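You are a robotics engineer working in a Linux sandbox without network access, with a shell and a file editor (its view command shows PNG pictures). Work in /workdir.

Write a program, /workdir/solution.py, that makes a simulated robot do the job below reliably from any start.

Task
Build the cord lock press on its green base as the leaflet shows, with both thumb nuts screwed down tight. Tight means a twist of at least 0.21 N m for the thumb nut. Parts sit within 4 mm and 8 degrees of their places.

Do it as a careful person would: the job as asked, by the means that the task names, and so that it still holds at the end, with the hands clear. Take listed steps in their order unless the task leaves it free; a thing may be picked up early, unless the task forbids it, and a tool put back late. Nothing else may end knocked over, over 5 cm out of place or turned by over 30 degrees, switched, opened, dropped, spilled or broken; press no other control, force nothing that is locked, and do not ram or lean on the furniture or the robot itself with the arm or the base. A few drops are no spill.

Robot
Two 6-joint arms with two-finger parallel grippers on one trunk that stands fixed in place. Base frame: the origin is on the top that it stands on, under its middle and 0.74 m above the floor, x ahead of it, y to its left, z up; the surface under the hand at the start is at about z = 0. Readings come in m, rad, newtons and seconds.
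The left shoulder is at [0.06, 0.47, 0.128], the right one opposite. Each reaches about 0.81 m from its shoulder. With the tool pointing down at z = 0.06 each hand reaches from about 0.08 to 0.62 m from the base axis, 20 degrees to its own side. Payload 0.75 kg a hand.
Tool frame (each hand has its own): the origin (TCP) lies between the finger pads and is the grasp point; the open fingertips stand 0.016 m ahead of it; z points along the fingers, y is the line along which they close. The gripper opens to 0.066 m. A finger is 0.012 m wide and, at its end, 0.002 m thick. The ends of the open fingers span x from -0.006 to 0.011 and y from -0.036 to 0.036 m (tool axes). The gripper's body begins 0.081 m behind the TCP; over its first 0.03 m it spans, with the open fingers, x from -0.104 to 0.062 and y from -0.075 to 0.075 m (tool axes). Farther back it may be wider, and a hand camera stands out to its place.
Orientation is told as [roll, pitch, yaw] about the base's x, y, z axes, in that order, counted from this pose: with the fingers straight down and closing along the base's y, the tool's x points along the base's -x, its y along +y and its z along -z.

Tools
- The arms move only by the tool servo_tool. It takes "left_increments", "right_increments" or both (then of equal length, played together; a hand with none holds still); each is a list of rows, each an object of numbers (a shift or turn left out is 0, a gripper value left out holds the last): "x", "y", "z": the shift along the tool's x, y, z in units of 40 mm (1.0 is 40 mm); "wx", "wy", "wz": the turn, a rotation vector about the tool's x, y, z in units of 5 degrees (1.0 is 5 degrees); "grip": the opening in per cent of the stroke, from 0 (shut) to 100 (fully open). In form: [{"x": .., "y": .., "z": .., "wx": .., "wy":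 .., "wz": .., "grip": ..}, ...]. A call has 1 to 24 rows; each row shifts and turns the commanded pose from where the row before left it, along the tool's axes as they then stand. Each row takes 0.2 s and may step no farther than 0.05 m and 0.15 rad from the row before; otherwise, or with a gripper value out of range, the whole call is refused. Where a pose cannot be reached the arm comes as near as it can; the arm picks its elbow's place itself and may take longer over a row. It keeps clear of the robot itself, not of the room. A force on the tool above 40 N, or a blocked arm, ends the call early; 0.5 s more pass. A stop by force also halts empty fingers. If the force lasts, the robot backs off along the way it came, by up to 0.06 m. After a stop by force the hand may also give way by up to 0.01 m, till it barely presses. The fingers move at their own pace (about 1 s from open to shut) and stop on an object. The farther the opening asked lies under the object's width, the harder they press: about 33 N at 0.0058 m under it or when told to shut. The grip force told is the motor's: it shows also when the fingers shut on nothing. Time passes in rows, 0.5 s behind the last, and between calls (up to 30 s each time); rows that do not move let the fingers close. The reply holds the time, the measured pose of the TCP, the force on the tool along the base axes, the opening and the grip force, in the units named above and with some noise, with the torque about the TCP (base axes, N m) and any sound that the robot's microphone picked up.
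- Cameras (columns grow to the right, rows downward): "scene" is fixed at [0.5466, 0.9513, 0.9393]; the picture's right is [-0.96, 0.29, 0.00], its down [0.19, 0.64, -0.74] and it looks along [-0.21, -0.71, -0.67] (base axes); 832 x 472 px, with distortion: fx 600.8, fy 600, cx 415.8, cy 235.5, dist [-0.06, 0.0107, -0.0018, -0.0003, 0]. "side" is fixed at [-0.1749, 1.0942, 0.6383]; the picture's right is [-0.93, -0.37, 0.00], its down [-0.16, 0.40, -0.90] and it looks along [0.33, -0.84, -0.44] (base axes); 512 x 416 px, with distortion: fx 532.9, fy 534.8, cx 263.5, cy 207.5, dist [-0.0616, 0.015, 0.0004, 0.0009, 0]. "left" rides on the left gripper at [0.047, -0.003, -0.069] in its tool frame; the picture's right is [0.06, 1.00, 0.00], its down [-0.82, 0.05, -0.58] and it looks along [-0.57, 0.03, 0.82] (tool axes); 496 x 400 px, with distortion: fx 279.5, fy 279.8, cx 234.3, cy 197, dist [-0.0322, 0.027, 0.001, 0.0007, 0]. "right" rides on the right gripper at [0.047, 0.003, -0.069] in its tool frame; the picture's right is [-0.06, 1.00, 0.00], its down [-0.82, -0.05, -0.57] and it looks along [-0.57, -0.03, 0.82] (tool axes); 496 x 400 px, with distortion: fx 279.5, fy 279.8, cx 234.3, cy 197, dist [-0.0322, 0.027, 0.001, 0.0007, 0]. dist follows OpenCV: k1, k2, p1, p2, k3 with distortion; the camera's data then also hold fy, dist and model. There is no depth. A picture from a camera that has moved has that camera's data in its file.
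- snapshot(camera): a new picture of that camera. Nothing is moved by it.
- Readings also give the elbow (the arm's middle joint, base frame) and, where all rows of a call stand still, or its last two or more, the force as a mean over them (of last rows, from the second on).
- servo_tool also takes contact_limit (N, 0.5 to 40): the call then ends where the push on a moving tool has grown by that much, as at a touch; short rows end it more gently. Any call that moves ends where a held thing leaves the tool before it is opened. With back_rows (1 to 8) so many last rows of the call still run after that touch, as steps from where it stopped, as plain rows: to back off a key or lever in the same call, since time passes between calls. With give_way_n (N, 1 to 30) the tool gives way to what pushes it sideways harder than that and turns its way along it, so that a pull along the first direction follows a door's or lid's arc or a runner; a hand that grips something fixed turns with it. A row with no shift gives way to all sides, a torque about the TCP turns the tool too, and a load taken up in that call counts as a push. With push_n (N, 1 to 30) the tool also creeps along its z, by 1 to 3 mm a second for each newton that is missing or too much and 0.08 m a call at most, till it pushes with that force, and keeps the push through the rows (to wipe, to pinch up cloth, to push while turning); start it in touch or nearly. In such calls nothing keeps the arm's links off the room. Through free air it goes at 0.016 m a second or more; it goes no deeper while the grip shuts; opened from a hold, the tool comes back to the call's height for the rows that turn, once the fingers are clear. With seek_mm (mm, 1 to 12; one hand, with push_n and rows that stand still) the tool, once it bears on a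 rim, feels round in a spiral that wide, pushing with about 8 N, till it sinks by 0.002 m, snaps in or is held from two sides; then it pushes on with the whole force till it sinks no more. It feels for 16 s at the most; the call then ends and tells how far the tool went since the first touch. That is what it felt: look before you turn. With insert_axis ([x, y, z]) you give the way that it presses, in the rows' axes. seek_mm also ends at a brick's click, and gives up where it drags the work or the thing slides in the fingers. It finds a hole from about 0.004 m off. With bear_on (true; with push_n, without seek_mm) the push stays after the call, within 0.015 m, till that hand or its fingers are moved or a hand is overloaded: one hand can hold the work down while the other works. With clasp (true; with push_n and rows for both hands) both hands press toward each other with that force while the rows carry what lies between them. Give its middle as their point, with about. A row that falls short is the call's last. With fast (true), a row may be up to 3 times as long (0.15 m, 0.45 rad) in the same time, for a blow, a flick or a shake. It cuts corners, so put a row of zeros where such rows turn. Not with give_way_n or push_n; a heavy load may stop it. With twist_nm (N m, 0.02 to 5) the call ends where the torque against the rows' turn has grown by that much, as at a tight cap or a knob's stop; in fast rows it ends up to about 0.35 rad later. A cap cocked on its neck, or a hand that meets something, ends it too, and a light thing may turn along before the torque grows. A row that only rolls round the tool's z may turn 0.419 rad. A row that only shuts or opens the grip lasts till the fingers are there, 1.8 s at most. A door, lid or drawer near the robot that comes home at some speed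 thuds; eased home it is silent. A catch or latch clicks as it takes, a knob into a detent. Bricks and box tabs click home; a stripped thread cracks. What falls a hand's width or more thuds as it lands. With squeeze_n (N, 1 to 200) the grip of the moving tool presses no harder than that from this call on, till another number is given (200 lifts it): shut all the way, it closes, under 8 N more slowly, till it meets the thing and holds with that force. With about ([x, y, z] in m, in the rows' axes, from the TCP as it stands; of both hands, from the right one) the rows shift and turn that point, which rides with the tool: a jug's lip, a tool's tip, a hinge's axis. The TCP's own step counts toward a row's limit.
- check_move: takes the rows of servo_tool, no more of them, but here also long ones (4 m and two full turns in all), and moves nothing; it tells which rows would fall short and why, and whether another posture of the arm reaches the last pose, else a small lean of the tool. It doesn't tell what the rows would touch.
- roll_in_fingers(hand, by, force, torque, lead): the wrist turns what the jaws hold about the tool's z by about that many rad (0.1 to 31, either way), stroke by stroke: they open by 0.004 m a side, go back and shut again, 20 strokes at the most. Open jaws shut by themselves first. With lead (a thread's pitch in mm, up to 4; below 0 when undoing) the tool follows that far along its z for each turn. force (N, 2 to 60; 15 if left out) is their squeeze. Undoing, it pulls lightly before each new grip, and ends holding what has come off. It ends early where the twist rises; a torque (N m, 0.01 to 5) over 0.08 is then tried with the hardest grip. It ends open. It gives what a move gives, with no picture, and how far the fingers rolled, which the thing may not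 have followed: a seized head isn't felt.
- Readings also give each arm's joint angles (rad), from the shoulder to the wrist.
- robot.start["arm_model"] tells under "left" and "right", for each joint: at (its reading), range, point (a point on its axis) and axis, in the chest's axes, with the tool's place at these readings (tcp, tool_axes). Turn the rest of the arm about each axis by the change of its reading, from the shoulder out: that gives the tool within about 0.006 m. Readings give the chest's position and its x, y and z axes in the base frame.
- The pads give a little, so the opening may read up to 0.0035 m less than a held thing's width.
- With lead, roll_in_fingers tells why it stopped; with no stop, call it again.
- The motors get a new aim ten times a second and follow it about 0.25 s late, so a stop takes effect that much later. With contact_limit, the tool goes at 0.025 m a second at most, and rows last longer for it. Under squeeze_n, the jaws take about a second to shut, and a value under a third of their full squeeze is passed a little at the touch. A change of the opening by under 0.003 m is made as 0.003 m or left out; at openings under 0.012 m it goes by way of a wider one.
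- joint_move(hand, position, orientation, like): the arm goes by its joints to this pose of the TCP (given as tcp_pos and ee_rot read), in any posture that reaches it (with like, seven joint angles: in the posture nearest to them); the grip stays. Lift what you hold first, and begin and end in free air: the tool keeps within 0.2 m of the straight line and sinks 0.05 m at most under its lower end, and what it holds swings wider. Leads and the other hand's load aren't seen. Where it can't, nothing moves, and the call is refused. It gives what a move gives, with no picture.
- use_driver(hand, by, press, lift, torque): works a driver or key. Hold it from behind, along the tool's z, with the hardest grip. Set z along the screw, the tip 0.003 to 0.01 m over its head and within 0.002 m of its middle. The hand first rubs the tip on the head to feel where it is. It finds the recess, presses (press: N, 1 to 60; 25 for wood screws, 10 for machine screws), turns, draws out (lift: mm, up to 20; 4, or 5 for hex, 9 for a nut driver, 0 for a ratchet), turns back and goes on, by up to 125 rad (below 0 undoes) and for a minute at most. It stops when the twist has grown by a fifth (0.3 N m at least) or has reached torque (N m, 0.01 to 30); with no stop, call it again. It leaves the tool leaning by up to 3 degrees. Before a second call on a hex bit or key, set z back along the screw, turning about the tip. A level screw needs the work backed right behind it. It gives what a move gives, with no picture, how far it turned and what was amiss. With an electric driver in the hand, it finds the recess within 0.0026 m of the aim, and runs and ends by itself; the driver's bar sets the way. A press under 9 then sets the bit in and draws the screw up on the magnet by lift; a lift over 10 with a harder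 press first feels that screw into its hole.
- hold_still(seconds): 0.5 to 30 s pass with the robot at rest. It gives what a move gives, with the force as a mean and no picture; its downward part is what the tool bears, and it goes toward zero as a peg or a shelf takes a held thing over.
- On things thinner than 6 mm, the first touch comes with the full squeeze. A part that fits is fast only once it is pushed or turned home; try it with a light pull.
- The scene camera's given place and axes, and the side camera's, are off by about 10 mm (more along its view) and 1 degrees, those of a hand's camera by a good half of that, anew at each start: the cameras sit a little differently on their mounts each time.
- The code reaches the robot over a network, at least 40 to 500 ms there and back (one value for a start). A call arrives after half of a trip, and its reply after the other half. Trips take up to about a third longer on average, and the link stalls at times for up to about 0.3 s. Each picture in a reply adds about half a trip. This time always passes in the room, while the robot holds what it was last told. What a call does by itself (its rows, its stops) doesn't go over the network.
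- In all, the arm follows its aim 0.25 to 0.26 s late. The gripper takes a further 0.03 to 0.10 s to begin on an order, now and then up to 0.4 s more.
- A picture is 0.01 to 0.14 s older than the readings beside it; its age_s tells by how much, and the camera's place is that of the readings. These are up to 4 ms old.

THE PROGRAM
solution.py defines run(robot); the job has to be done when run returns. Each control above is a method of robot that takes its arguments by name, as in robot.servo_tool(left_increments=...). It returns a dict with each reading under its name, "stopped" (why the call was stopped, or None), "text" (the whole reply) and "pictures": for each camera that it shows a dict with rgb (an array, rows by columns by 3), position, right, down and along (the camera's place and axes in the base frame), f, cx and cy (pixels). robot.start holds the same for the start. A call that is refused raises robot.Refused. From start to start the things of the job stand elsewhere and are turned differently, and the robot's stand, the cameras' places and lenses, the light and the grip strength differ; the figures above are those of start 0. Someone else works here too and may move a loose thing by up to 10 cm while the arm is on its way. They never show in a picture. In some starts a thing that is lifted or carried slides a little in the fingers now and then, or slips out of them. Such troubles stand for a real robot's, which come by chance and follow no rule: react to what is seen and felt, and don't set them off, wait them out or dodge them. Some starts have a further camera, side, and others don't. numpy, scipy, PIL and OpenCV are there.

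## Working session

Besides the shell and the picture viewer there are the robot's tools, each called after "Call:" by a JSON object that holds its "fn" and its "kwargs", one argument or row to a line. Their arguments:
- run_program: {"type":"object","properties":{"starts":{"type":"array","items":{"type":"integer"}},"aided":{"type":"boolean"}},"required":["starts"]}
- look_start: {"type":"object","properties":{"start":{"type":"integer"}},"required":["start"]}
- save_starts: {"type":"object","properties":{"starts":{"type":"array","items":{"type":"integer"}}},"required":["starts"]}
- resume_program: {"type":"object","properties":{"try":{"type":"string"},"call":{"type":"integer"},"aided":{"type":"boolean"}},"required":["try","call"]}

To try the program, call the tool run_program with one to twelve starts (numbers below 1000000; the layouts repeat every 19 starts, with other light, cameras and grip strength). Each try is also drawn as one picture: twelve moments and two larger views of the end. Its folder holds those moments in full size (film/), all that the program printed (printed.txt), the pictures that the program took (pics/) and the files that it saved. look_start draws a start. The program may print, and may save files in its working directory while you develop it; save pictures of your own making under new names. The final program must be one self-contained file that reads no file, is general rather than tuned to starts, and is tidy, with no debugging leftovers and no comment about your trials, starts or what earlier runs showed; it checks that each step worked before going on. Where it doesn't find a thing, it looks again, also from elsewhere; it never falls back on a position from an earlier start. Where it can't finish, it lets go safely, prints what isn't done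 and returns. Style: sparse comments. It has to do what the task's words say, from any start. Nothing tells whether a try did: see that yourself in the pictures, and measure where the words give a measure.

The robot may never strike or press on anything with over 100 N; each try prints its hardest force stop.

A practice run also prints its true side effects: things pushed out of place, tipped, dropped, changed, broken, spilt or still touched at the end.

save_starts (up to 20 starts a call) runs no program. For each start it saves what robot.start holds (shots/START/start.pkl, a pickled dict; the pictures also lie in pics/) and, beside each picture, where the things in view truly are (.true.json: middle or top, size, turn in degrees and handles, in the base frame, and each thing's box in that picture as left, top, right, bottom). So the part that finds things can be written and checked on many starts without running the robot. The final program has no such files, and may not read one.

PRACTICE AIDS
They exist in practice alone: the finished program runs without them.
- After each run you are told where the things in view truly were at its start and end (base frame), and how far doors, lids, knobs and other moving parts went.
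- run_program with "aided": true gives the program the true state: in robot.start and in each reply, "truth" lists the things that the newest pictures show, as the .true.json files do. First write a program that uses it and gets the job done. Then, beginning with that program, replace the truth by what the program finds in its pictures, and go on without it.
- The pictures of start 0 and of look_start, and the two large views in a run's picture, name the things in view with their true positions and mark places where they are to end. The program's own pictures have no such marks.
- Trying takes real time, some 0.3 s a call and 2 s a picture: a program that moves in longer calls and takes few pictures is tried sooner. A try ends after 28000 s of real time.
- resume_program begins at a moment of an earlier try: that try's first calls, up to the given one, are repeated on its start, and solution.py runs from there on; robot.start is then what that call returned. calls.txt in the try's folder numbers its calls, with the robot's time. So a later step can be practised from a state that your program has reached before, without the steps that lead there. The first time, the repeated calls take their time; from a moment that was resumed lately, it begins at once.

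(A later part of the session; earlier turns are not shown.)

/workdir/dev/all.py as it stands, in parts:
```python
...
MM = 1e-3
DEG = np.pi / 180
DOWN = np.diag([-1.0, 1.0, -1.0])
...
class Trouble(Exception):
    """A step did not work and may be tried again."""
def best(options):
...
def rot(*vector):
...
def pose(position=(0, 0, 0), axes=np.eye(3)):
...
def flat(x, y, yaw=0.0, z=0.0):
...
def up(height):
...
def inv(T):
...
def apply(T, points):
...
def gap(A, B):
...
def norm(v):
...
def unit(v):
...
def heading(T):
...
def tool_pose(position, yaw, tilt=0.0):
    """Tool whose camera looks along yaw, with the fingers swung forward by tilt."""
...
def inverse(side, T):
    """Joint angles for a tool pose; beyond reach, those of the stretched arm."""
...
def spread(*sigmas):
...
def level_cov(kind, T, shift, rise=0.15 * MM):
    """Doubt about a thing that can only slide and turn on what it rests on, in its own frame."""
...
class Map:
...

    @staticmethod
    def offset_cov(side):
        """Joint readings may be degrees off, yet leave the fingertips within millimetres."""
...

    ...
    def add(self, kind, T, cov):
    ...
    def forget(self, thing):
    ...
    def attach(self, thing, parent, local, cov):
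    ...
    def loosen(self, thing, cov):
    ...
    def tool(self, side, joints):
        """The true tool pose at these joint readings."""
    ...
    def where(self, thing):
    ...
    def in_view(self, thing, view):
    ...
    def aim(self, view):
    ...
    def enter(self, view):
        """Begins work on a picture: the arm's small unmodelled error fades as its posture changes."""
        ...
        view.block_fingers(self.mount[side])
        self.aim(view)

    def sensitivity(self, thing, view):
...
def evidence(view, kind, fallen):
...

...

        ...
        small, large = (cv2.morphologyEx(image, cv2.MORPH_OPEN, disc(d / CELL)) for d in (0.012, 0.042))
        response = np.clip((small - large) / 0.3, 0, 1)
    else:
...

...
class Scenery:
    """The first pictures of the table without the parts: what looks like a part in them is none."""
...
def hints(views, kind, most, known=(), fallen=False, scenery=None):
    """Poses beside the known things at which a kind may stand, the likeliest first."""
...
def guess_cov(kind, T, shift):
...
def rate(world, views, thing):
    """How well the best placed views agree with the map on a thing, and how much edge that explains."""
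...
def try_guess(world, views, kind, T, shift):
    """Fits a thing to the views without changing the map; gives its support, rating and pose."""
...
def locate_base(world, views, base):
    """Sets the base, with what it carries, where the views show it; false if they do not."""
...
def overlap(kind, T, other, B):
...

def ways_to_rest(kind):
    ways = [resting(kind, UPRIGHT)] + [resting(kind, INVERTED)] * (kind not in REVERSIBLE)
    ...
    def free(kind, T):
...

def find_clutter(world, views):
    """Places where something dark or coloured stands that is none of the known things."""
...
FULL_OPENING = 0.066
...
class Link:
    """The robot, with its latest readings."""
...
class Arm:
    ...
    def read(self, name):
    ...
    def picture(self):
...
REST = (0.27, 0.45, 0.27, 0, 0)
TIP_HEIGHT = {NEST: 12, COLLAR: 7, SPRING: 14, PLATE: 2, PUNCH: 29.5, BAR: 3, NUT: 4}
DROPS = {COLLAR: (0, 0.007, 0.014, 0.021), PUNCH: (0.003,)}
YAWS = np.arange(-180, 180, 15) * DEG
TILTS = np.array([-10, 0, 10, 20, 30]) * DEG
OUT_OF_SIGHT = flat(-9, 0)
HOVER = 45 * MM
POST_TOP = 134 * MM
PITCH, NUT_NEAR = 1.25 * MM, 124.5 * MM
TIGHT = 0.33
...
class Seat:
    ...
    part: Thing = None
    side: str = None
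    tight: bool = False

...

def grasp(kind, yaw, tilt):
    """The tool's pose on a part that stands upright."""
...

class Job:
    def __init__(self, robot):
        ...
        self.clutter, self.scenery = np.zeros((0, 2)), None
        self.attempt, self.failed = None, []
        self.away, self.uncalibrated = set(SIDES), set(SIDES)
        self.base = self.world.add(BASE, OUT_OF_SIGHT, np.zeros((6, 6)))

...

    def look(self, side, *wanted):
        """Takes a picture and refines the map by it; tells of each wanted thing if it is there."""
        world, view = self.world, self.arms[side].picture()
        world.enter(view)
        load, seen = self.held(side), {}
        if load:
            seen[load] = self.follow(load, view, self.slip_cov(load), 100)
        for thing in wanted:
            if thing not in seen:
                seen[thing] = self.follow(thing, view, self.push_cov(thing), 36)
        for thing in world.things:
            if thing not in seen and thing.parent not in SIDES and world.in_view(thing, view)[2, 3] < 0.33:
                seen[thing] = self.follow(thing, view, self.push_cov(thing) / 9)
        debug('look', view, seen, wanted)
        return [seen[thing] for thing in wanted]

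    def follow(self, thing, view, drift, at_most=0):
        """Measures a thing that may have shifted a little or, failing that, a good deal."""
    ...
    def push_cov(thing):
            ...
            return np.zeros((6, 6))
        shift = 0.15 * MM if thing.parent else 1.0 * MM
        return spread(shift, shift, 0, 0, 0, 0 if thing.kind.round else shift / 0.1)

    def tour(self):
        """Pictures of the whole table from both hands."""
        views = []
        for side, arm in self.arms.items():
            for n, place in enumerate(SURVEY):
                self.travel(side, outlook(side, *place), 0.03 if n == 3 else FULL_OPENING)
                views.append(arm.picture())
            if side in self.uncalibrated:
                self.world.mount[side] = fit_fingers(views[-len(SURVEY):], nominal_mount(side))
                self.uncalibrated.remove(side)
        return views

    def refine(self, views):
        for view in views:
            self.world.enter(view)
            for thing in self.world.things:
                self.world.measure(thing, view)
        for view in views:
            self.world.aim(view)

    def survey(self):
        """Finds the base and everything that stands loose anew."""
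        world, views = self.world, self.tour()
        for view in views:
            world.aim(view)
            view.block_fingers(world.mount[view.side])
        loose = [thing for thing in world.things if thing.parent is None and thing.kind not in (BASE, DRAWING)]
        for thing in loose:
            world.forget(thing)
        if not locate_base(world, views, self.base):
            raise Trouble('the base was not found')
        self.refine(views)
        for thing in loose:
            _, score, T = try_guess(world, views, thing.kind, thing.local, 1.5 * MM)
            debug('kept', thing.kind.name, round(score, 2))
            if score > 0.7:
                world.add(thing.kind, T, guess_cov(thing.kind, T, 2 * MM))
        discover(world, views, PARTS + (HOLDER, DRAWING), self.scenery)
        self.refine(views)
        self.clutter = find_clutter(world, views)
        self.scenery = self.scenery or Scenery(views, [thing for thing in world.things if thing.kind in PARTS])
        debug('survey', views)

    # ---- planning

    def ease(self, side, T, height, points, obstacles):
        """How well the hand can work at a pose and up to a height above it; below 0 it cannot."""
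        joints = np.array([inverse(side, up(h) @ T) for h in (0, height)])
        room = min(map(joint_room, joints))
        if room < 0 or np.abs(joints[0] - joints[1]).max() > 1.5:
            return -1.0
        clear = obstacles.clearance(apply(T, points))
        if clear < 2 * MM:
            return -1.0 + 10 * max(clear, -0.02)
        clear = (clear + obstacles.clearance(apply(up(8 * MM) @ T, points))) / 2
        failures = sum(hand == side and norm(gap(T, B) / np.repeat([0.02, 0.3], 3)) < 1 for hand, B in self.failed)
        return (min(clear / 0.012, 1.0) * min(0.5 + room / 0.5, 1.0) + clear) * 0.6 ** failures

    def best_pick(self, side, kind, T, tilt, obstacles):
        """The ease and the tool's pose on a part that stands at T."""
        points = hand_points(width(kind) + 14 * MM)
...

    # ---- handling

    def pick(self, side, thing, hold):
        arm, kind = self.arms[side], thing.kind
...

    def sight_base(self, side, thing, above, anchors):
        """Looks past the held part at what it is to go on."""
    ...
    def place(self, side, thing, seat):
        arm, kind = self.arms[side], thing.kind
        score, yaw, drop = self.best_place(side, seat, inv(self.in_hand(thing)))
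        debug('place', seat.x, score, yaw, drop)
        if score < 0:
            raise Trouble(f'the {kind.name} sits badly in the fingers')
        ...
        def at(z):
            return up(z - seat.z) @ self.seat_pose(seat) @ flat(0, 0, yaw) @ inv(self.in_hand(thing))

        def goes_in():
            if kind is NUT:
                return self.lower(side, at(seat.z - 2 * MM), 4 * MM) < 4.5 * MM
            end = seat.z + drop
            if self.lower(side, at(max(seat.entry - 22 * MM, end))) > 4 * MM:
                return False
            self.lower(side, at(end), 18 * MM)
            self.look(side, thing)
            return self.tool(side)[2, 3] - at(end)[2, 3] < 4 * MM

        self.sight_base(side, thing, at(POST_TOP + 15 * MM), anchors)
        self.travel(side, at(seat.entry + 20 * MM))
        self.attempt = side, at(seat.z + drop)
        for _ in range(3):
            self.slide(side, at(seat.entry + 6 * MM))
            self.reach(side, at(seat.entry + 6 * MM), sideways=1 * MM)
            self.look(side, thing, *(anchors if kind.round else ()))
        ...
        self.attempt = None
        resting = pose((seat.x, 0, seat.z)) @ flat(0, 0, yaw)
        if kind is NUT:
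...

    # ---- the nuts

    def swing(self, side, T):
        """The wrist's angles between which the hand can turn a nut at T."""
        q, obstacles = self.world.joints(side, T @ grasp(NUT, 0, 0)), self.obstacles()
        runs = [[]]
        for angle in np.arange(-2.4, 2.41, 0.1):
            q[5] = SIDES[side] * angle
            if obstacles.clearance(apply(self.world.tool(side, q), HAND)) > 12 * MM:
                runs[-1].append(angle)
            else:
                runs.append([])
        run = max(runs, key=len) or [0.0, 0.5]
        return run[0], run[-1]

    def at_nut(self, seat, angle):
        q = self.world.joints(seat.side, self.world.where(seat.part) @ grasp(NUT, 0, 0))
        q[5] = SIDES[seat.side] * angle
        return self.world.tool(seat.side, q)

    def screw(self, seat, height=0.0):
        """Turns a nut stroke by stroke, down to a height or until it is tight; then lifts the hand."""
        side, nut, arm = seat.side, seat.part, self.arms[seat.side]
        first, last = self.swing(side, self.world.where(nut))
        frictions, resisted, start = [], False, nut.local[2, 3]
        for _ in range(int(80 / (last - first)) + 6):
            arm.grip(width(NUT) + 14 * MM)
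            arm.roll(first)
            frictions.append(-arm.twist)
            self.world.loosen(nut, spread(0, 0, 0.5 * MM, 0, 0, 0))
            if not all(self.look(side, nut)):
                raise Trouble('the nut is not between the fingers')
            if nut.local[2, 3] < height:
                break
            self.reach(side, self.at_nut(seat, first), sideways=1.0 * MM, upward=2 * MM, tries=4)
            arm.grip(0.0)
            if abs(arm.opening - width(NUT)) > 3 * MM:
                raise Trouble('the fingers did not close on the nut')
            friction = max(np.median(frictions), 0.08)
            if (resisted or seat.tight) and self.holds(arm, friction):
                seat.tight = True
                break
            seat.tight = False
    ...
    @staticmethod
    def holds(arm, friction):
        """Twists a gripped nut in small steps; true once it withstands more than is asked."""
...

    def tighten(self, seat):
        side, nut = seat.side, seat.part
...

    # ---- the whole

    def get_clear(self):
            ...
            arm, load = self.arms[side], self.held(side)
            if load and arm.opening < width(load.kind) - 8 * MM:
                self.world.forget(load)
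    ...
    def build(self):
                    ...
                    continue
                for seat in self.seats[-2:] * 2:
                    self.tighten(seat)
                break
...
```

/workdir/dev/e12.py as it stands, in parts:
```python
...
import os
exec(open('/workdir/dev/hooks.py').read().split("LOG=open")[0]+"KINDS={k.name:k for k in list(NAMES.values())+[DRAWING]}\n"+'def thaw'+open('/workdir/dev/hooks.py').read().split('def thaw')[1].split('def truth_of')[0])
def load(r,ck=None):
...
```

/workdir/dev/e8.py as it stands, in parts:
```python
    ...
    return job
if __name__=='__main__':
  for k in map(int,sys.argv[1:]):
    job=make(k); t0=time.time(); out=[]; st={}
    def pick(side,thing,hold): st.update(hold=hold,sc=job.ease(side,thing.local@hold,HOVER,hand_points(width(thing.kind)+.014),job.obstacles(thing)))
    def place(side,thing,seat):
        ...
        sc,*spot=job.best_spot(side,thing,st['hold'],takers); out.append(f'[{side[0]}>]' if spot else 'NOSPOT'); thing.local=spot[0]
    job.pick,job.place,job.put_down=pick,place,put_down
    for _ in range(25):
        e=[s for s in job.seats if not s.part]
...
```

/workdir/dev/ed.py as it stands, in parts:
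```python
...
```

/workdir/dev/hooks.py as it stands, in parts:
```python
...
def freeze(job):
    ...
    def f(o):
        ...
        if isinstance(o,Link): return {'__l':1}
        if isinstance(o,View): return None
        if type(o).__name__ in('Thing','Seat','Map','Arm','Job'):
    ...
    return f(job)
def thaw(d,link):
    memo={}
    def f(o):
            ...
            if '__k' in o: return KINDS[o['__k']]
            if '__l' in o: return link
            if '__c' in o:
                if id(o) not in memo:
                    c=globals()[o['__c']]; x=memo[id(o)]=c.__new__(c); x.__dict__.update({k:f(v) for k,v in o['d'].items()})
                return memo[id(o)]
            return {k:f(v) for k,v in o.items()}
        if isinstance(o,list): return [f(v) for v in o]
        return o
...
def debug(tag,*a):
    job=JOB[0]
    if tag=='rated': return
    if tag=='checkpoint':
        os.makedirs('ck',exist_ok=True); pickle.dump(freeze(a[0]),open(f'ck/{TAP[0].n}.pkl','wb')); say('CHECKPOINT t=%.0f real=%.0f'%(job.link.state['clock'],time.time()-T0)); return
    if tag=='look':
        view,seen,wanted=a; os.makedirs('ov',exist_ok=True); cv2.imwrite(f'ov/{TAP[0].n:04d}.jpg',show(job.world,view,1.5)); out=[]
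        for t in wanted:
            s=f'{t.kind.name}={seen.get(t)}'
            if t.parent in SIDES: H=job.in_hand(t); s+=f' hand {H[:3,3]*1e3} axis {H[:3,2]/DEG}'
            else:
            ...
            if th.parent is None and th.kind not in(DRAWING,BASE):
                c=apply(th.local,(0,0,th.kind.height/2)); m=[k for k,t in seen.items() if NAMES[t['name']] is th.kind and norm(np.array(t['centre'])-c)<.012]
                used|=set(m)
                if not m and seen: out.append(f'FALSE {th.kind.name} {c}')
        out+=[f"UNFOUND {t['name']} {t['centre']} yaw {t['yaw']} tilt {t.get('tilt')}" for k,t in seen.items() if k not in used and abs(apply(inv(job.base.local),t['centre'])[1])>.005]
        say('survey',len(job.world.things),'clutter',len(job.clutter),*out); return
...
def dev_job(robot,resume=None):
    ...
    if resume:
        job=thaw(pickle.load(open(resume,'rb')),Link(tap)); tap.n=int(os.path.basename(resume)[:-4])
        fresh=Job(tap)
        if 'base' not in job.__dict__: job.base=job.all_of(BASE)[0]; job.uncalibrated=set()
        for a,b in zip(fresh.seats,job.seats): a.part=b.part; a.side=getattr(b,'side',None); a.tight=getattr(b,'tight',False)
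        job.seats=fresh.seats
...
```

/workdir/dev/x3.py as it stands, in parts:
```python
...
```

```bash
cd /workdir/dev; python - <<'E'
from ed import *
sub(D,"response = np.clip((small - large) / 0.3, 0, 1)","response = np.clip((small - np.maximum(large, -0.05)) / 0.3, 0, 1)")
sub(C,"""        self.aim(view)
        return True""","""        if not alone:
            self.aim(view)
        return True""")
between(D,'def ways_to_rest','def find_clutter','''def best_guess(world, views, kind, place, fallen):
    """The rating and pose of a kind near a place; if it may have fallen, in whichever way it rests."""
    ways = [np.eye(4)]
    if fallen:
        yaws = np.arange(0, 180 if kind in REVERSIBLE else 360, 20) * DEG
        ways += [flat(0, 0, yaw) @ resting(kind, LYING) for yaw in yaws]
        ways += [resting(kind, INVERTED)] * (kind not in REVERSIBLE)
    options = [try_guess(world, views, kind, place @ way, (4 if fallen else 2.5) * MM) for way in ways]
    debug('rated', kind, place, options)
    top = max(score for _, score, _ in options)
    return best(option for option in options if option[1] > top - 0.15)[1:]


def lacking(world, kind):
    return kind.count - sum(thing.kind is kind for thing in world.things)


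def candidates(world, views, scenery):
    """Ratings and poses of what may be the things that the map lacks, the best first."""
    rated = []
    for kind in (kind for kind in PARTS + (HOLDER, DRAWING) if lacking(world, kind)):
        fallen, tried = bool(scenery) and kind.round, []
        places = hints(views, kind, 8, world.things, True, scenery) if fallen else []
        for T in places + hints(views, kind, 2 * kind.count + 2, world.things, False, scenery):
            if all(norm(T[:2, 3] - place) > 8 * MM for place in tried):
                tried.append(T[:2, 3])
                rated.append((*best_guess(world, views, kind, T, fallen), kind))
    return sorted(rated, key=lambda r: -r[0])


def convincing(kind, score):
    return score > (0.5 if kind is SPRING else 0.62)


''')
between(G,'TIP_HEIGHT =','OUT_OF_SIGHT','''TIP_HEIGHT = {NEST: 12, COLLAR: 7, SPRING: 14, PLATE: 2, PUNCH: 29.5, BAR: 3, NUT: 4}
DROPS = {COLLAR: (0, 0.007, 0.014, 0.021), PUNCH: (0.003, 0.007)}
YAWS = np.arange(-180, 180, 15) * DEG
TILTS = {UPRIGHT: (-10, 0, 10, 20, 30), LYING: (-110, -90, -70, -45, -35, 45, 55, 70, 90, 110),
         INVERTED: (-135, -125, 135, 145, 180)}
''')
between(G,'def grasp(','class Job','''def grasp(kind, tilt=0.0):
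    """The tool's pose on a part, with the fingers closing across it and tilted against its axis."""
    if abs(tilt) < 32 * DEG:
        height = MM * (TIP_HEIGHT[kind] + 5 * np.cos(tilt) + 5.5 * abs(np.sin(tilt)))
    else:
        height = (kind.body.low + kind.body.high) / 2 + MM
    if abs(tilt) > 120 * DEG:
        height = min(height, kind.height - 9 * MM)
    return tool_pose((0, 0, height), 0, tilt) @ pose((-2 * MM * (tilt != 0), 0, -11.5 * MM))


def holds(kind, rest):
    """The tool's poses on a resting part; a lying one can also be taken by its ends."""
    found = [grasp(kind, tilt * DEG) for tilt in TILTS[rest]]
    if rest == LYING:
        found += [pose((0, 0, kind.height / 2), rot(0, 0, swing) @ rot(0, np.pi / 2, 0) @ rot(0, 0, roll))
                  @ up(-14.5 * MM) for swing in (-0.35, 0, 0.35) for roll in (-np.pi / 2, np.pi / 2)]
    return found


def tilt_of(hold):
    return np.arccos(np.clip(-hold[2, 2], -1, 1))


def rest_after(hold):
    """The nearest to upright that a part so held can be put down."""
    return int(tilt_of(hold) > 62 * DEG) + int(tilt_of(hold) > 155 * DEG)


def width(kind, hold=DOWN):
    return kind.height if abs(hold[2, 1]) > 0.7 else 2 * kind.body.ry


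def turns(kind, rest=UPRIGHT):
    """Moves that leave a resting part looking the same and its y axis level."""
    spins = [flat(0, 0, yaw) for yaw in (YAWS if kind.round and rest != LYING else (0, np.pi))]
    if rest == LYING and kind in REVERSIBLE:
        spins += [spin @ resting(kind, INVERTED) for spin in spins]
    return spins


''')
between(G,'    def look(self','    def follow(','''    def look(self, side, *wanted):
        """Takes a picture and refines the map by it; tells of each wanted thing if it is there."""
        world, view = self.world, self.arms[side].picture()
        world.enter(view)
        self.last_view, load, seen = view, self.held(side), {}
        if load:
            seen[load] = self.follow(load, view, self.slip_cov(load), 100)
        for thing in wanted:
            if thing not in seen:
                seen[thing] = self.follow(thing, view, self.push_cov(thing), 36)
        for thing in world.things:
            if thing not in seen and thing.parent not in SIDES and world.in_view(thing, view)[2, 3] < 0.33:
                seen[thing] = self.follow(thing, view, self.push_cov(thing) / 9)
        debug('look', view, seen, wanted)
        return [seen[thing] for thing in wanted]

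''')
between(G,"        shift = 0.15 * MM if thing.parent else","    def tour",'''        return level_cov(thing.kind, thing.local, 0.15 * MM if thing.parent else MM, 0)

''')
between(G,"    def tour","    def refine",'''    def tour(self):
        """Pictures of the whole table from both hands, from other places each time."""
        views = []
        shift = np.sin(self.tours * np.array([2.0, 1.1, 0, 4.3, 0])) * (0.025, 0.025, 0, 15, 0)
        self.tours += 1
        for side, arm in self.arms.items():
            for n, place in enumerate(SURVEY):
                self.travel(side, outlook(side, *(place + shift)), 0.03 if n == 3 else FULL_OPENING)
                views.append(arm.picture())
            if side in self.uncalibrated:
                self.world.mount[side] = fit_fingers(views[-len(SURVEY):], nominal_mount(side))
                self.uncalibrated.remove(side)
        return views

    def close_ups(self, kind, T):
        """Pictures of a place from up to four sides."""
        views, obstacles, points = [], self.obstacles(), hand_points(FULL_OPENING)
        x, y, _ = middle_of(kind, T)
        for yaw in heading(T) + np.arange(4) * np.pi / 2:
            poses = [flat(x, y, yaw + aside) @ tool_pose((-back, 0, z), 0, tilt) for aside in (0, -0.5, 0.5)
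                     for back, z, tilt in ((0.05, 0.09, 0), (0.07, 0.07, 0.3), (0.07, 0.16, 0))]
            score, side, P = best((min(self.ease(side, P, 0, points, obstacles), 0.7) - 0.02 * n
                                   + 0.2 * (side in self.away), side, P)
                                  for side in SIDES for n, P in enumerate(poses))
            if score > 0.4:
                self.travel(side, P, FULL_OPENING)
                self.look(side)
                views.append(self.last_view)
        return views

''')
between(G,"    def survey(","    # ---- handling",'''    def survey(self):
        """Finds the base and everything that stands loose anew."""
        world, views = self.world, self.tour()
        for view in views:
            world.aim(view)
            view.block_fingers(world.mount[view.side])
        loose = [thing for thing in world.things if thing.parent is None and thing.kind not in (BASE, DRAWING)]
        for thing in loose:
            world.forget(thing)
        if not locate_base(world, views, self.base):
            raise Trouble('the base was not found')
        self.refine(views)
        for thing in loose:
            _, score, T = try_guess(world, views, thing.kind, thing.local, 1.5 * MM)
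            debug('kept', thing.kind.name, score)
            if convincing(thing.kind, score - 0.1):
                world.add(thing.kind, T, guess_cov(thing.kind, T, 2 * MM))
        self.review_seats(views)
        self.discover(views)
        self.refine(views)
        self.clutter = find_clutter(world, views)
        self.scenery = self.scenery or Scenery(views, [thing for thing in world.things if thing.kind in PARTS])
        debug('survey', views)

    def review_seats(self, views):
        """Notes parts of the top layer that are gone, and lost parts that fell into place."""
        world, filled = self.world, [seat for seat in self.seats if seat.part]
        for seat in filled:
            if seat.kind is filled[-1].kind:
                score, support = rate(world, views, seat.part)
                debug('review', seat.kind.name, score, support)
                if support and score < 0.4:
                    world.forget(seat.part)
                    seat.part = None
        empty = [seat for seat in self.seats if not seat.part]
        for seat in empty:
            if self.scenery and seat.kind is empty[0].kind and lacking(world, seat.kind):
                support, score, _ = try_guess(world, views, seat.kind, self.seat_pose(seat), 0.5 * MM)
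                debug('review empty', seat.kind.name, score, support)
                if score > 0.72 and not any(thing.kind is seat.kind and thing.parent is None and overlap(
                        seat.kind, self.seat_pose(seat), thing.kind, thing.local) for thing in world.things):
                    self.enter_seat(world.add(seat.kind, np.eye(4), np.eye(6)), seat, np.eye(4))

    def discover(self, views):
        """Adds to the map the things that it lacks; what may have fallen is looked at closely first."""
        world = self.world
        for score, T, kind in candidates(world, views, self.scenery):
            taken = any(overlap(kind, T, thing.kind, thing.local) for thing in world.things if thing.parent is None)
            if taken or not lacking(world, kind):
                continue
            if self.scenery and kind.round and convincing(kind, score + 0.12):
                guess = world.add(kind, T, guess_cov(kind, T, 2 * MM))
                place = flat(*middle_of(kind, T)[:2])
                world.forget(guess)
                close = self.close_ups(kind, T)
                if len(close) > 1:
                    score, T = best_guess(world, close, kind, place, True)
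            debug('found', kind, score, T)
            if convincing(kind, score):
                world.add(kind, T, guess_cov(kind, T, 2 * MM))

    # ---- planning

    def ease(self, side, T, height, points, obstacles):
        """How well the hand can work at a pose and up to a height above it; near 0 it barely can."""
        if T[2, 2] > -0.5 or apply(T, HAND)[:, 2].min() < 4 * MM:
            return -1.0
        joints = np.array([inverse(side, up(h) @ T) for h in (0, height)])
        room = min(map(joint_room, joints))
        if room < 0 or np.abs(joints[0] - joints[1]).max() > 1.5:
            return -1.0
        clear = obstacles.clearance(apply(T, points))
        failures = sum(hand == side and norm(gap(T, B) / np.repeat([0.02, 0.3], 3)) < 1 for hand, B in self.failed)
        if clear < 2 * MM:
            return 10 * (clear + 4 * MM) - 0.01 * failures
        clear = (clear + obstacles.clearance(apply(up(8 * MM) @ T, points))) / 2
        return 0.06 + (min(clear / 0.012, 1.0) * min(0.5 + room / 0.5, 1.0) + clear) * 0.6 ** failures

    def best_pick(self, side, kind, T, hold, obstacles):
        """The ease of taking a part that rests at T, and the turn of the part that gives it."""
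        points = hand_points(width(kind, hold) + 14 * MM)
        return best((self.ease(side, T @ turn @ hold, HOVER, points, obstacles), turn)
                    for turn in turns(kind, rest_of(T)))

    def seat_pose(self, seat):
        if seat.kind is PUNCH:
            return self.world.where(self.all_of(PLATE)[0]) @ pose((seat.x, 0, -17.2 * MM))
        return self.world.where(self.base) @ pose((seat.x, 0, seat.z))

    def best_place(self, side, seat, hold):
        """The ease and the turn of a part on its seat, and how far above the seat it is let go."""
        obstacles, points = self.obstacles(), hand_points(width(seat.kind) + 8 * MM)
        options = []
        for turn in turns(seat.kind):
            T = self.seat_pose(seat) @ turn @ hold
            outward = -unit(T[:2, 0]) @ self.world.where(self.base)[:2, 0] * np.sign(seat.x)
            for drop in DROPS.get(seat.kind, (0,)):
                score = self.ease(side, up(drop) @ T, seat.entry - seat.z + 8 * MM - drop, points, obstacles)
                options.append((score * (1 - 15 * drop - 0.12 * outward), turn, drop))
        return best(options)

    def best_seat(self, side, kind, hold):
        if tilt_of(hold) > (1 if kind is NUT else 60) * DEG:
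            return -1.0, None
        return best((self.best_place(side, seat, hold)[0], seat)
                    for seat in self.seats if seat.kind is kind and not seat.part)

    def takers(self, kind, rest):
        """Hands and holds that bring a part nearer to its seat from a way of resting."""
        options = [(side, hold) for side in SIDES for hold in holds(kind, rest)]
        if rest != UPRIGHT:
            return [(side, hold) for side, hold in options if rest_after(hold) < rest]
        return [max(options, key=lambda o: self.best_seat(o[0], kind, o[1])[0] - 0.4 * tilt_of(o[1]))]

    def best_spot(self, side, thing, hold):
        """A free place on the table to put a part down, from where its way can go on."""
        kind, rest, obstacles = thing.kind, rest_after(hold), self.obstacles(thing)
        here = (self.tool(side) if thing.parent else thing.local)[:2, 3]
        points, body, takers = hand_points(width(kind, hold) + 10 * MM), thing_points(kind), self.takers(kind, rest)
        yaws = YAWS[::2] if rest == LYING else [0] if kind.round else YAWS[:12:2]
        places = [(x, y) for x in np.arange(0.14, 0.46, 0.025) for y in np.arange(-0.35, 0.36, 0.025)]
        options = []
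        for place in sorted(places, key=lambda place: norm(place - here)):
            for T in (flat(*place, yaw) @ resting(kind, rest) for yaw in yaws):
                room = obstacles.clearance(apply(T, body), 0.04)
                if room < 0.02 or len(options) > 20 + 5 * len(yaws):
                    continue
                score, turn = best((self.ease(side, T @ turn @ hold, HOVER, points, obstacles), turn)
                                   for turn in turns(kind, rest))
                if score > 0.35:
                    score = min(score, max(self.best_pick(hand, kind, T, grip, obstacles)[0] for hand, grip in takers))
                if score > 0.35:
                    options.append((score + 10 * room - norm(place - here), T @ turn))
        return best(options)

    def advance(self, kind):
        """Fits a part of a kind or, if no hand can as it rests, puts it down in a better way."""
        loose = [thing for thing in self.all_of(kind) if thing.parent is None]
        if not loose:
            raise Trouble(f'no {kind.name} was found')
        direct, indirect = [], []
        for rest in {rest_of(thing.local) for thing in loose}:
            for side, hold in ((side, hold) for side in SIDES for hold in holds(kind, rest)):
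                placing, seat = self.best_seat(side, kind, hold)
                for thing in (thing for thing in loose if rest_of(thing.local) == rest):
                    picking, turn = self.best_pick(side, kind, thing.local, hold, self.obstacles(thing))
                    plan = side, thing, turn, hold
                    if min(picking, placing) > 0.3:
                        score = min(picking, placing) + 0.3 * (picking + placing) - 0.4 * tilt_of(hold)
                        direct.append((score, plan, seat))
                    if picking > 0:
                        gain = (rest - rest_after(hold)) * (picking > 0.3) - 0.2 * (width(kind, hold) != width(kind))
                        slant = 1 + (thing.local @ turn @ hold)[2, 2]
                        indirect.append((picking * (1 - slant) + gain, plan))
        if direct:
            _, plan, seat = best(direct)
            self.pick(*plan)
            return self.place(*plan[:2], seat)
        for _, (side, thing, turn, hold) in sorted(indirect, key=lambda option: -option[0])[:6]:
            if self.best_spot(side, thing, hold)[0] > 0:
                self.pick(side, thing, turn, hold)
                return self.put_down(side, thing)
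        raise Trouble(f'no hand can bring a {kind.name} to its place')

''')
sub(G,"""                guess = world.add(kind, T, guess_cov(kind, T, 2 * MM))
                place = flat(*middle_of(kind, T)[:2])
                world.forget(guess)
                close = self.close_ups(kind, T)
                if len(close) > 1:
                    score, T = best_guess(world, close, kind, place, True)""","""                close = self.close_ups(kind, T)
                if len(close) > 1:
                    score, T = best_guess(world, close, kind, flat(*middle_of(kind, T)[:2]), True)""")
sub(G,"""                if score > 0.72 and not any(thing.kind is seat.kind and thing.parent is None and overlap(
                        seat.kind, self.seat_pose(seat), thing.kind, thing.local) for thing in world.things):
                    self.enter_seat(""","""                if score > 0.72:
                    self.enter_seat(""")
between(G,"    def pick(self","    def sight_base",'''    def pick(self, side, thing, turn, hold):
        arm, kind, span = self.arms[side], thing.kind, width(thing.kind, hold)
        self.world.attach(thing, None, thing.local @ turn, guess_cov(kind, thing.local @ turn, MM))
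        debug('pick', side, kind.name, thing.local[:2, 3], rest_of(thing.local), round(tilt_of(hold) / DEG), span)

        def at(height):
            return up(height) @ thing.local @ hold

        self.attempt = side, at(0)
        self.travel(side, at(HOVER), span + 14 * MM)
        if not all(self.look(side, thing)):
            raise Trouble(f'the {kind.name} is not where it was')
        clear = apply(thing.local, thing_points(kind))[:, 2].max() - apply(at(0), FINGER)[:, 2].min() + 6 * MM
        self.slide(side, at(clear))
        self.reach(side, at(clear), sideways=1.2 * MM, upward=3 * MM)
        self.slide(side, at(0), 12 * MM)
        if not all(self.look(side, thing)):
            raise Trouble(f'the {kind.name} is not between the fingers')
        self.reach(side, at(0), sideways=0.8 * MM, upward=1.5 * MM, tries=5)
        before = inv(self.tool(side)) @ thing.local
        arm.grip(0.0)
        debug('gripped', arm.opening, arm.read('finger_force'))
        if abs(arm.opening + 1.5 * MM - span) > 3.5 * MM:
            raise Trouble(f'the fingers did not close on the {kind.name}')
        before[1, 3] -= 0.7 * middle_of(kind, before)[1]
        self.world.attach(thing, side, inv(self.world.mount[side]) @ before,
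                          spread(MM, MM, 0.3 * MM, 0.01, 0.01, 0.01))
        self.rise(side, HOVER)
        if not all(self.look(side, thing)):
            raise Trouble(f'the {kind.name} did not come up with the hand')
        self.attempt = None

    def put_down(self, side, thing):
        kind, arm = thing.kind, self.arms[side]
        score, *spot = self.best_spot(side, thing, inv(self.in_hand(thing)))
        if not spot:
            raise Trouble(f'there is no room to put the {kind.name} down')
        debug('spot', score, spot[0][:2, 3], rest_of(spot[0]))

        def at(height):
            return up(height) @ spot[0] @ inv(self.in_hand(thing))

        self.travel(side, at(HOVER))
        self.look(side, thing)
        self.slide(side, at(8 * MM))
        self.reach(side, at(8 * MM), sideways=2 * MM, upward=3 * MM)
        self.lower(side, at(-2 * MM), 6 * MM)
        arm.grip(arm.opening + 14 * MM)
        self.world.attach(thing, None, spot[0], guess_cov(kind, spot[0], 1.5 * MM))
        self.rise(side, HOVER)
        if not all(self.look(side, thing)):
            raise Trouble(f'the {kind.name} does not rest as it was put')

    def enter_seat(self, thing, seat, turn):
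        cov = spread(0.6 * MM, 0.6 * MM, 0.6 * MM, 0.003, 0.003, 1e-5 if thing.kind.round else 0.008)
        self.world.attach(thing, self.base, pose((seat.x, 0, seat.z)) @ turn, cov)
        seat.part = thing

''')
sub(G,"score, yaw, drop = self.best_place(side, seat, inv(self.in_hand(thing)))\n        debug('place', seat.x, score, yaw, drop)\n        if score < 0:","score, turn, drop = self.best_place(side, seat, inv(self.in_hand(thing)))\n        debug('place', seat.x, score, heading(turn), drop)\n        if score < 0.05:")
sub(G,"self.seat_pose(seat) @ flat(0, 0, yaw) @ inv","self.seat_pose(seat) @ turn @ inv")
between(G,"        resting = pose((seat.x, 0, seat.z))","    # ---- the nuts",'''        if kind is NUT:
            arm.roll(max(arm.rolled, min(arm.rolled + 2, self.swing(side, self.seat_pose(seat))[1])))
            self.enter_seat(thing, seat, turn)
            return self.screw(side, seat, NUT_NEAR)
        arm.grip(width(kind) + 10 * MM)
        self.enter_seat(thing, seat, turn)
        self.world.loosen(thing, spread(0, 0, 1.5 * MM, 0.01, 0.01, 0))
        self.rise(side, max(HOVER, seat.entry - seat.z))
        seen = self.look(side, thing, self.base)[0]
        debug('seated', thing, gap(pose((seat.x, 0, seat.z)) @ turn, thing.local))
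        self.enter_seat(thing, seat, turn)
        if seen is False:
            raise Trouble(f'the {kind.name} did not stay in its place')

''')
between(G,"    def swing(","    @staticmethod\n    def holds",'''    def swing(self, side, T):
        """The wrist's angles between which the hand can turn a nut at T."""
        q, obstacles = self.world.joints(side, T @ grasp(NUT)), self.obstacles()
        runs = [[]]
        for angle in np.arange(-2.4, 2.41, 0.1):
            q[5] = SIDES[side] * angle
            if obstacles.clearance(apply(self.world.tool(side, q), HAND)) > 12 * MM:
                runs[-1].append(angle)
            else:
                runs.append([])
        run = max(runs, key=len) or [0.0, 0.5]
        return run[0], run[-1]

    def at_nut(self, side, nut, angle):
        q = self.world.joints(side, self.world.where(nut) @ grasp(NUT))
        q[5] = SIDES[side] * angle
        return self.world.tool(side, q)

    def screw(self, side, seat, height=0.0):
        """Turns a nut stroke by stroke, down to a height or until it is tight; then lifts the hand."""
        nut, arm = seat.part, self.arms[side]
        first, last = self.swing(side, self.world.where(nut))
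        frictions, resisted = [], False
        for _ in range(int(80 / (last - first)) + 6):
            arm.grip(width(NUT) + 14 * MM)
            arm.roll(first)
            frictions.append(-arm.twist)
            self.world.loosen(nut, spread(0, 0, 0.5 * MM, 0, 0, 0))
            if not all(self.look(side, nut)):
                raise Trouble('the nut is not between the fingers')
            if nut.local[2, 3] < height:
                break
            self.reach(side, self.at_nut(side, nut, first), sideways=1.0 * MM, upward=2 * MM, tries=4)
            arm.grip(0.0)
            if abs(arm.opening - width(NUT)) > 3 * MM:
                raise Trouble('the fingers did not close on the nut')
            friction = max(np.median(frictions), 0.08)
            if (resisted or seat.tight) and self.withstands(arm, friction):
                seat.tight = True
                break
            seat.tight = False
            try:
                arm.roll(last, 0.3 if nut.local[2, 3] > NUT_FREE else 0.1, twist_nm=0.2)
                resisted = False
            except Stopped as stop:
                debug('stop', stop)
                resisted = True
            debug('stroke', arm.rolled - first, arm.twist, frictions[-1], nut.local[2, 3])
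            nut.local = nut.local @ up(-PITCH * (arm.rolled - first) / (2 * np.pi))
        else:
            raise Trouble('the nut does not come down tight')
        arm.grip(width(NUT) + 14 * MM)
        self.rise(side, HOVER)

''')
sub(G,"def holds(arm, friction)","def withstands(arm, friction)")
sub(G,"PITCH, NUT_NEAR = 1.25 * MM, 124.5 * MM","PITCH, NUT_FREE, NUT_NEAR = 1.25 * MM, 124.5 * MM, 123.2 * MM")
sub(G,"    side: str = None\n","")
between(G,"    def tighten(","    # ---- the whole",'''    def tighten(self, seat, height=0.0):
        nut = seat.part
        side = max(SIDES, key=lambda side: self.best_place(side, seat, grasp(NUT))[0])
        first = self.swing(side, self.world.where(nut))[0]

        def at(rise):
            return up(rise) @ self.at_nut(side, nut, first)

        self.travel(side, at(HOVER), width(NUT) + 14 * MM)
        if not all(self.look(side, nut)):
            raise Trouble('the nut is not where it was')
        self.slide(side, at(16 * MM))
        self.reach(side, at(16 * MM), sideways=1.5 * MM, upward=3 * MM)
        self.slide(side, at(0), 10 * MM)
        self.screw(side, seat, height)

''')
sub(G,"if load and arm.opening < width(load.kind) - 8 * MM:","if load and arm.opening < width(load.kind, inv(self.in_hand(load))) - 6 * MM:")
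sub(G,"""                for seat in self.seats[-2:] * 2:
""","""                for seat in self.seats[-2:]:
                    if seat.part.local[2, 3] > NUT_FREE:
                        self.tighten(seat, NUT_NEAR)
                for seat in self.seats[-2:] * 2:
""")
sub(G,"        self.attempt, self.failed = None, []\n","        self.attempt, self.failed = None, []\n        self.tours, self.last_view = 0, None\n")
s=open('hooks.py').read()
s=s.replace("    if tag=='rated': return\n","""    if tag=='rated': return
    if tag=='kept':
        if a[1]<.8: say('kept',a[0],round(a[1],2))
        return
    if tag=='found':
        if job.scenery: k,sc,T=a; c=middle_of(k,T); tr=truth_of(k,c); say('FOUND',k.name,round(sc,2),c*1e3,'rest',rest_of(T),T[:3,2],tr and (tr['centre'],tr['yaw'],tr['tilt']))
        return
""").replace("c=apply(th.local,(0,0,th.kind.height/2))","c=middle_of(th.kind,th.local)").replace("if k not in used and abs(apply(inv(job.base.local),t['centre'])[1])>.005","if k not in used and t['centre'][2]<.026")
s=s.replace("        if isinstance(o,View): return None","        if isinstance(o,View): return {'__v':dict(side=o.side,pic=dict(rgb=cv2.imencode('.jpg',o.rgb,[1,95])[1],f=o.focal[0],fy=o.focal[1],cx=o.centre[0],cy=o.centre[1],dist=o.dist),joints=o.joints,opening=o.opening,camera=o.camera,free=np.packbits(o.free>0))}\n        if type(o).__name__=='Scenery':\n            if 'frozen' not in o.__dict__: o.frozen=os.path.abspath('ck/scenery.pk'); pickle.dump(([f(v) for v in o.views],o.bare>0),open(o.frozen,'wb'))\n            return {'__s':1}")
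s=s.replace("def thaw(d,link):","def thaw(d,link,folder=None):").replace("            if '__l' in o: return link\n","""            if '__l' in o: return link
            if '__v' in o:
                o=o['__v']; v=View(o['side'],dict(o['pic'],rgb=cv2.imdecode(o['pic']['rgb'],1)),o['joints'],o['opening']); v.camera=o['camera']; v.free=np.unpackbits(o['free']).reshape(v.free.shape).astype(np.float32); return v
            if '__s' in o:
                if not folder: return None
                V,b=pickle.load(open(folder+'/scenery.pk','rb')); x=Scenery([f(v) for v in V],[]); x.bare=b.astype(np.float32); return x
""").replace("Link(tap)); tap.n","Link(tap),os.path.dirname(resume)); tap.n").replace("pickle.dump(freeze(a[0])","a[0].last_view=None; pickle.dump(freeze(a[0])").replace(" a.side=getattr(b,'side',None);","").replace("MAXT=4","MAXT=6")
open('hooks.py','w').write(s)
s=open('e8.py').read()
i=s.index('    def pick('); j=s.index('    job.pick,job.place')
s=s[:i]+'''    def pick(side,thing,turn,hold): st.update(hold=hold,sc=job.ease(side,thing.local@turn@hold,HOVER,hand_points(width(thing.kind,hold)+.014),job.obstacles(thing)))
    def place(side,thing,seat):
        sc,turn,drop=job.best_place(side,seat,st['hold'])[:3]; tilt=tilt_of(st['hold'])/DEG
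        q=inverse(side,job.seat_pose(seat)@turn@st['hold'])
        out.append(f'{side[0]}{tilt:.0f}'+(f'd{drop*1e3:.0f}' if drop else '')+(f'({st["sc"]:.1f},{sc:.1f})' if min(sc,st['sc'])<.45 else '')+(f'e{q[2]:.2f}' if q[2]<.65 else ''))
        job.enter_seat(thing,seat,turn)
    def put_down(side,thing):
        sc,*spot=job.best_spot(side,thing,st['hold']); out.append(f"[{side[0]}{tilt_of(st['hold'])/DEG:.0f}{'E'*(width(thing.kind,st['hold'])!=width(thing.kind))}:{st['sc']:.1f}>{'ULI'[rest_of(spot[0])]}]" if spot else 'NOSPOT'); thing.local=spot[0]
'''+s[j:]
s=s.replace("job=make(k); t0","job=make(k%19); tumble(job,k); t0").replace("if __name__","""def tumble(job,k):
    rng=np.random.default_rng(k)
    job.world.forget(job.all_of(DRAWING)[0])
    if k>=19:
        for t in job.world.things:
            if t.kind.round and rng.random()<.5: t.local=flat(*t.local[:2,3],rng.uniform(0,7))@resting(t.kind,1 if t.kind in REVERSIBLE or rng.random()<.6 else 2)
if __name__""").replace("range(25)","range(50)")
open('e8.py','w').write(s)
E
export OMP_NUM_THREADS=1; (python e8.py 0 19 20 21 22 > /tmp/a.txt 2>&1 &  python e8.py 7 23 24 25 26 > /tmp/b.txt 2>&1; wait); cat /tmp/a.txt /tmp/b.txt
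```

```text
0 l0 l20 l20 l10d14 l10d14 l0 l20 l0 r0d7 l10d7 r10d7 r30 r0 [r0:1.1>U] l0 12s
19 l0 [l145:1.1>L] [l145:1.1>L] [l55:1.1>U] l20 [l55:1.1>U] l20 l10d14 l45d14 l0 l20 l0 r0d7 [r135:1.1>L] l35d7 Trouble('no hand can bring a punch to its place') 15s
20 l0 l20 [l55:1.1>U] r20 l10d14 [l70:1.1>L] r55d7 l45 l35 r0 r0d7 l35d7 r55d7(0.8,0.4) r10 r0 [r145:1.1>L] [r55:1.1>U] l0 15s
21 l0 [r145:1.1>L] [l55:1.1>U] r20 [l145:1.1>L] [l55:1.1>U] l20 l10d14 [l90:1.1>L] l35d21 l0 l35 r0 r0d7 r0d7 r0d7 r20 [r145:1.1>L] [r55:1.1>U] r0 [r145:1.1>L] [r55:1.1>U] l0 23s
22 l10 [l55:1.1>U] r20 [r145:1.1>L] [l55:1.1>U] r20 r45d7 l45d7 l45 [r90:1.1>L] l55 l20 r0d7 l45d7 [l135:1.1>L] l35d7 [r0:0.3>U] r0 [r55:1.1>U] r0 [l145:1.1>L] [r55:1.1>U] r0 20s
7 r0 l30 r30 l10d14 r30d7 r0 l10 r0 r0d7 r0d7 r0d7 r0 r0 r0e0.61 5s
23 l0 [r145:1.1>L] [l55:1.1>U] l20 [r55:1.1>U] r20 r10d14 l10d14 r55 l35 l0 r0d7 r0d7 [r135:1.1>L] r45d7 l10 r0 r0 12s
24 l0 l20 [l145:1.1>L] [l55:1.1>U] l20 l10d14 l35d14 l0 l35 r0 r0d7 l10d7 [r90E:1.1>L] r45d7 r0 [r55:1.1>U] r0 [r55:1.1>U] l0 18s
25 l10 l20 [l145:1.1>L] [l55:1.1>U] r20 l10d14 l30d7 l45 [r70:0.0>L] l35 r0 r10d7 r35d7 [r90E:1.1>L] r35d7 r20 [r55:1.1>U] l0 [r55:1.1>U] r0 16s
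26 r0 l30 [r45:0.6>U] r20 r30d7 l45d7 l10 [r90:1.1>L] r55 r0 r0d7 r0d7 r45d7(1.1,0.4) r0 r0 r0e0.61 9s
```

```bash
cd /workdir; ls; ls src dev; wc -l src/*.py; cat dev/build.sh dev/dev.sh dev/res.sh dev/sum.sh
```

```text
__pycache__
dev
pics
runs
shots
solution.py
src
start0
dev:
__pycache__
_r.py
all.py
ba0.py
build.sh
core0.py
dev.sh
drops.py
e1.py
e10.py
e11.py
e12.py
e13.py
e2.py
e3.py
e4.py
e5.py
e6.py
e7.py
e8.py
e9.py
ed.py
fing0.py
fing1.py
g0.png
g1.png
g2.png
hooks.py
lay.py
lay.txt
lib.py
lib0.py
mont.py
poses.pkl
rec.py
res.sh
slip.py
src_v1
sum.sh
t1.py
t2.py
t3.py
t4.py
t5.py
v.png
v0.png
v2.png
v5.png
x1.py
x2.py
x3.py
x4.py
x5.py
x6.py

src:
a_geom.py
b_vision.py
c_map.py
d_find.py
e_arm.py
f_room.py
g_job.py
y_tools.py
  128 src/a_geom.py
  465 src/b_vision.py
  157 src/c_map.py
  218 src/d_find.py
  139 src/e_arm.py
  114 src/f_room.py
  640 src/g_job.py
   34 src/y_tools.py
 1895 total
#!/bin/sh
# build.sh [extra files]: solution.py = program sections + extras
cd /workdir; cat src/[a-x]_*.py "$@" > solution.py; python -m py_compile solution.py
#!/bin/sh
cd /workdir; dev/build.sh src/y_tools.py dev/rec.py dev/hooks.py dev/x3.py
#!/bin/sh
# res.sh try call [script]
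cd /workdir; echo "RESUME='/workdir/runs/$1/ck/$2.pkl'" > dev/_r.py; dev/build.sh src/y_tools.py dev/rec.py dev/hooks.py dev/_r.py ${3:-dev/x3.py}
#!/bin/sh
# sum.sh run-number
for d in /workdir/runs/$1_*; do echo "== $(basename $d)"; grep -h 'TROUBLE\|survey.*\(FALSE\|UNFOUND\)\|END\|Error\|spot' $d/log.txt | cut -c1-${2:-210}; done
```

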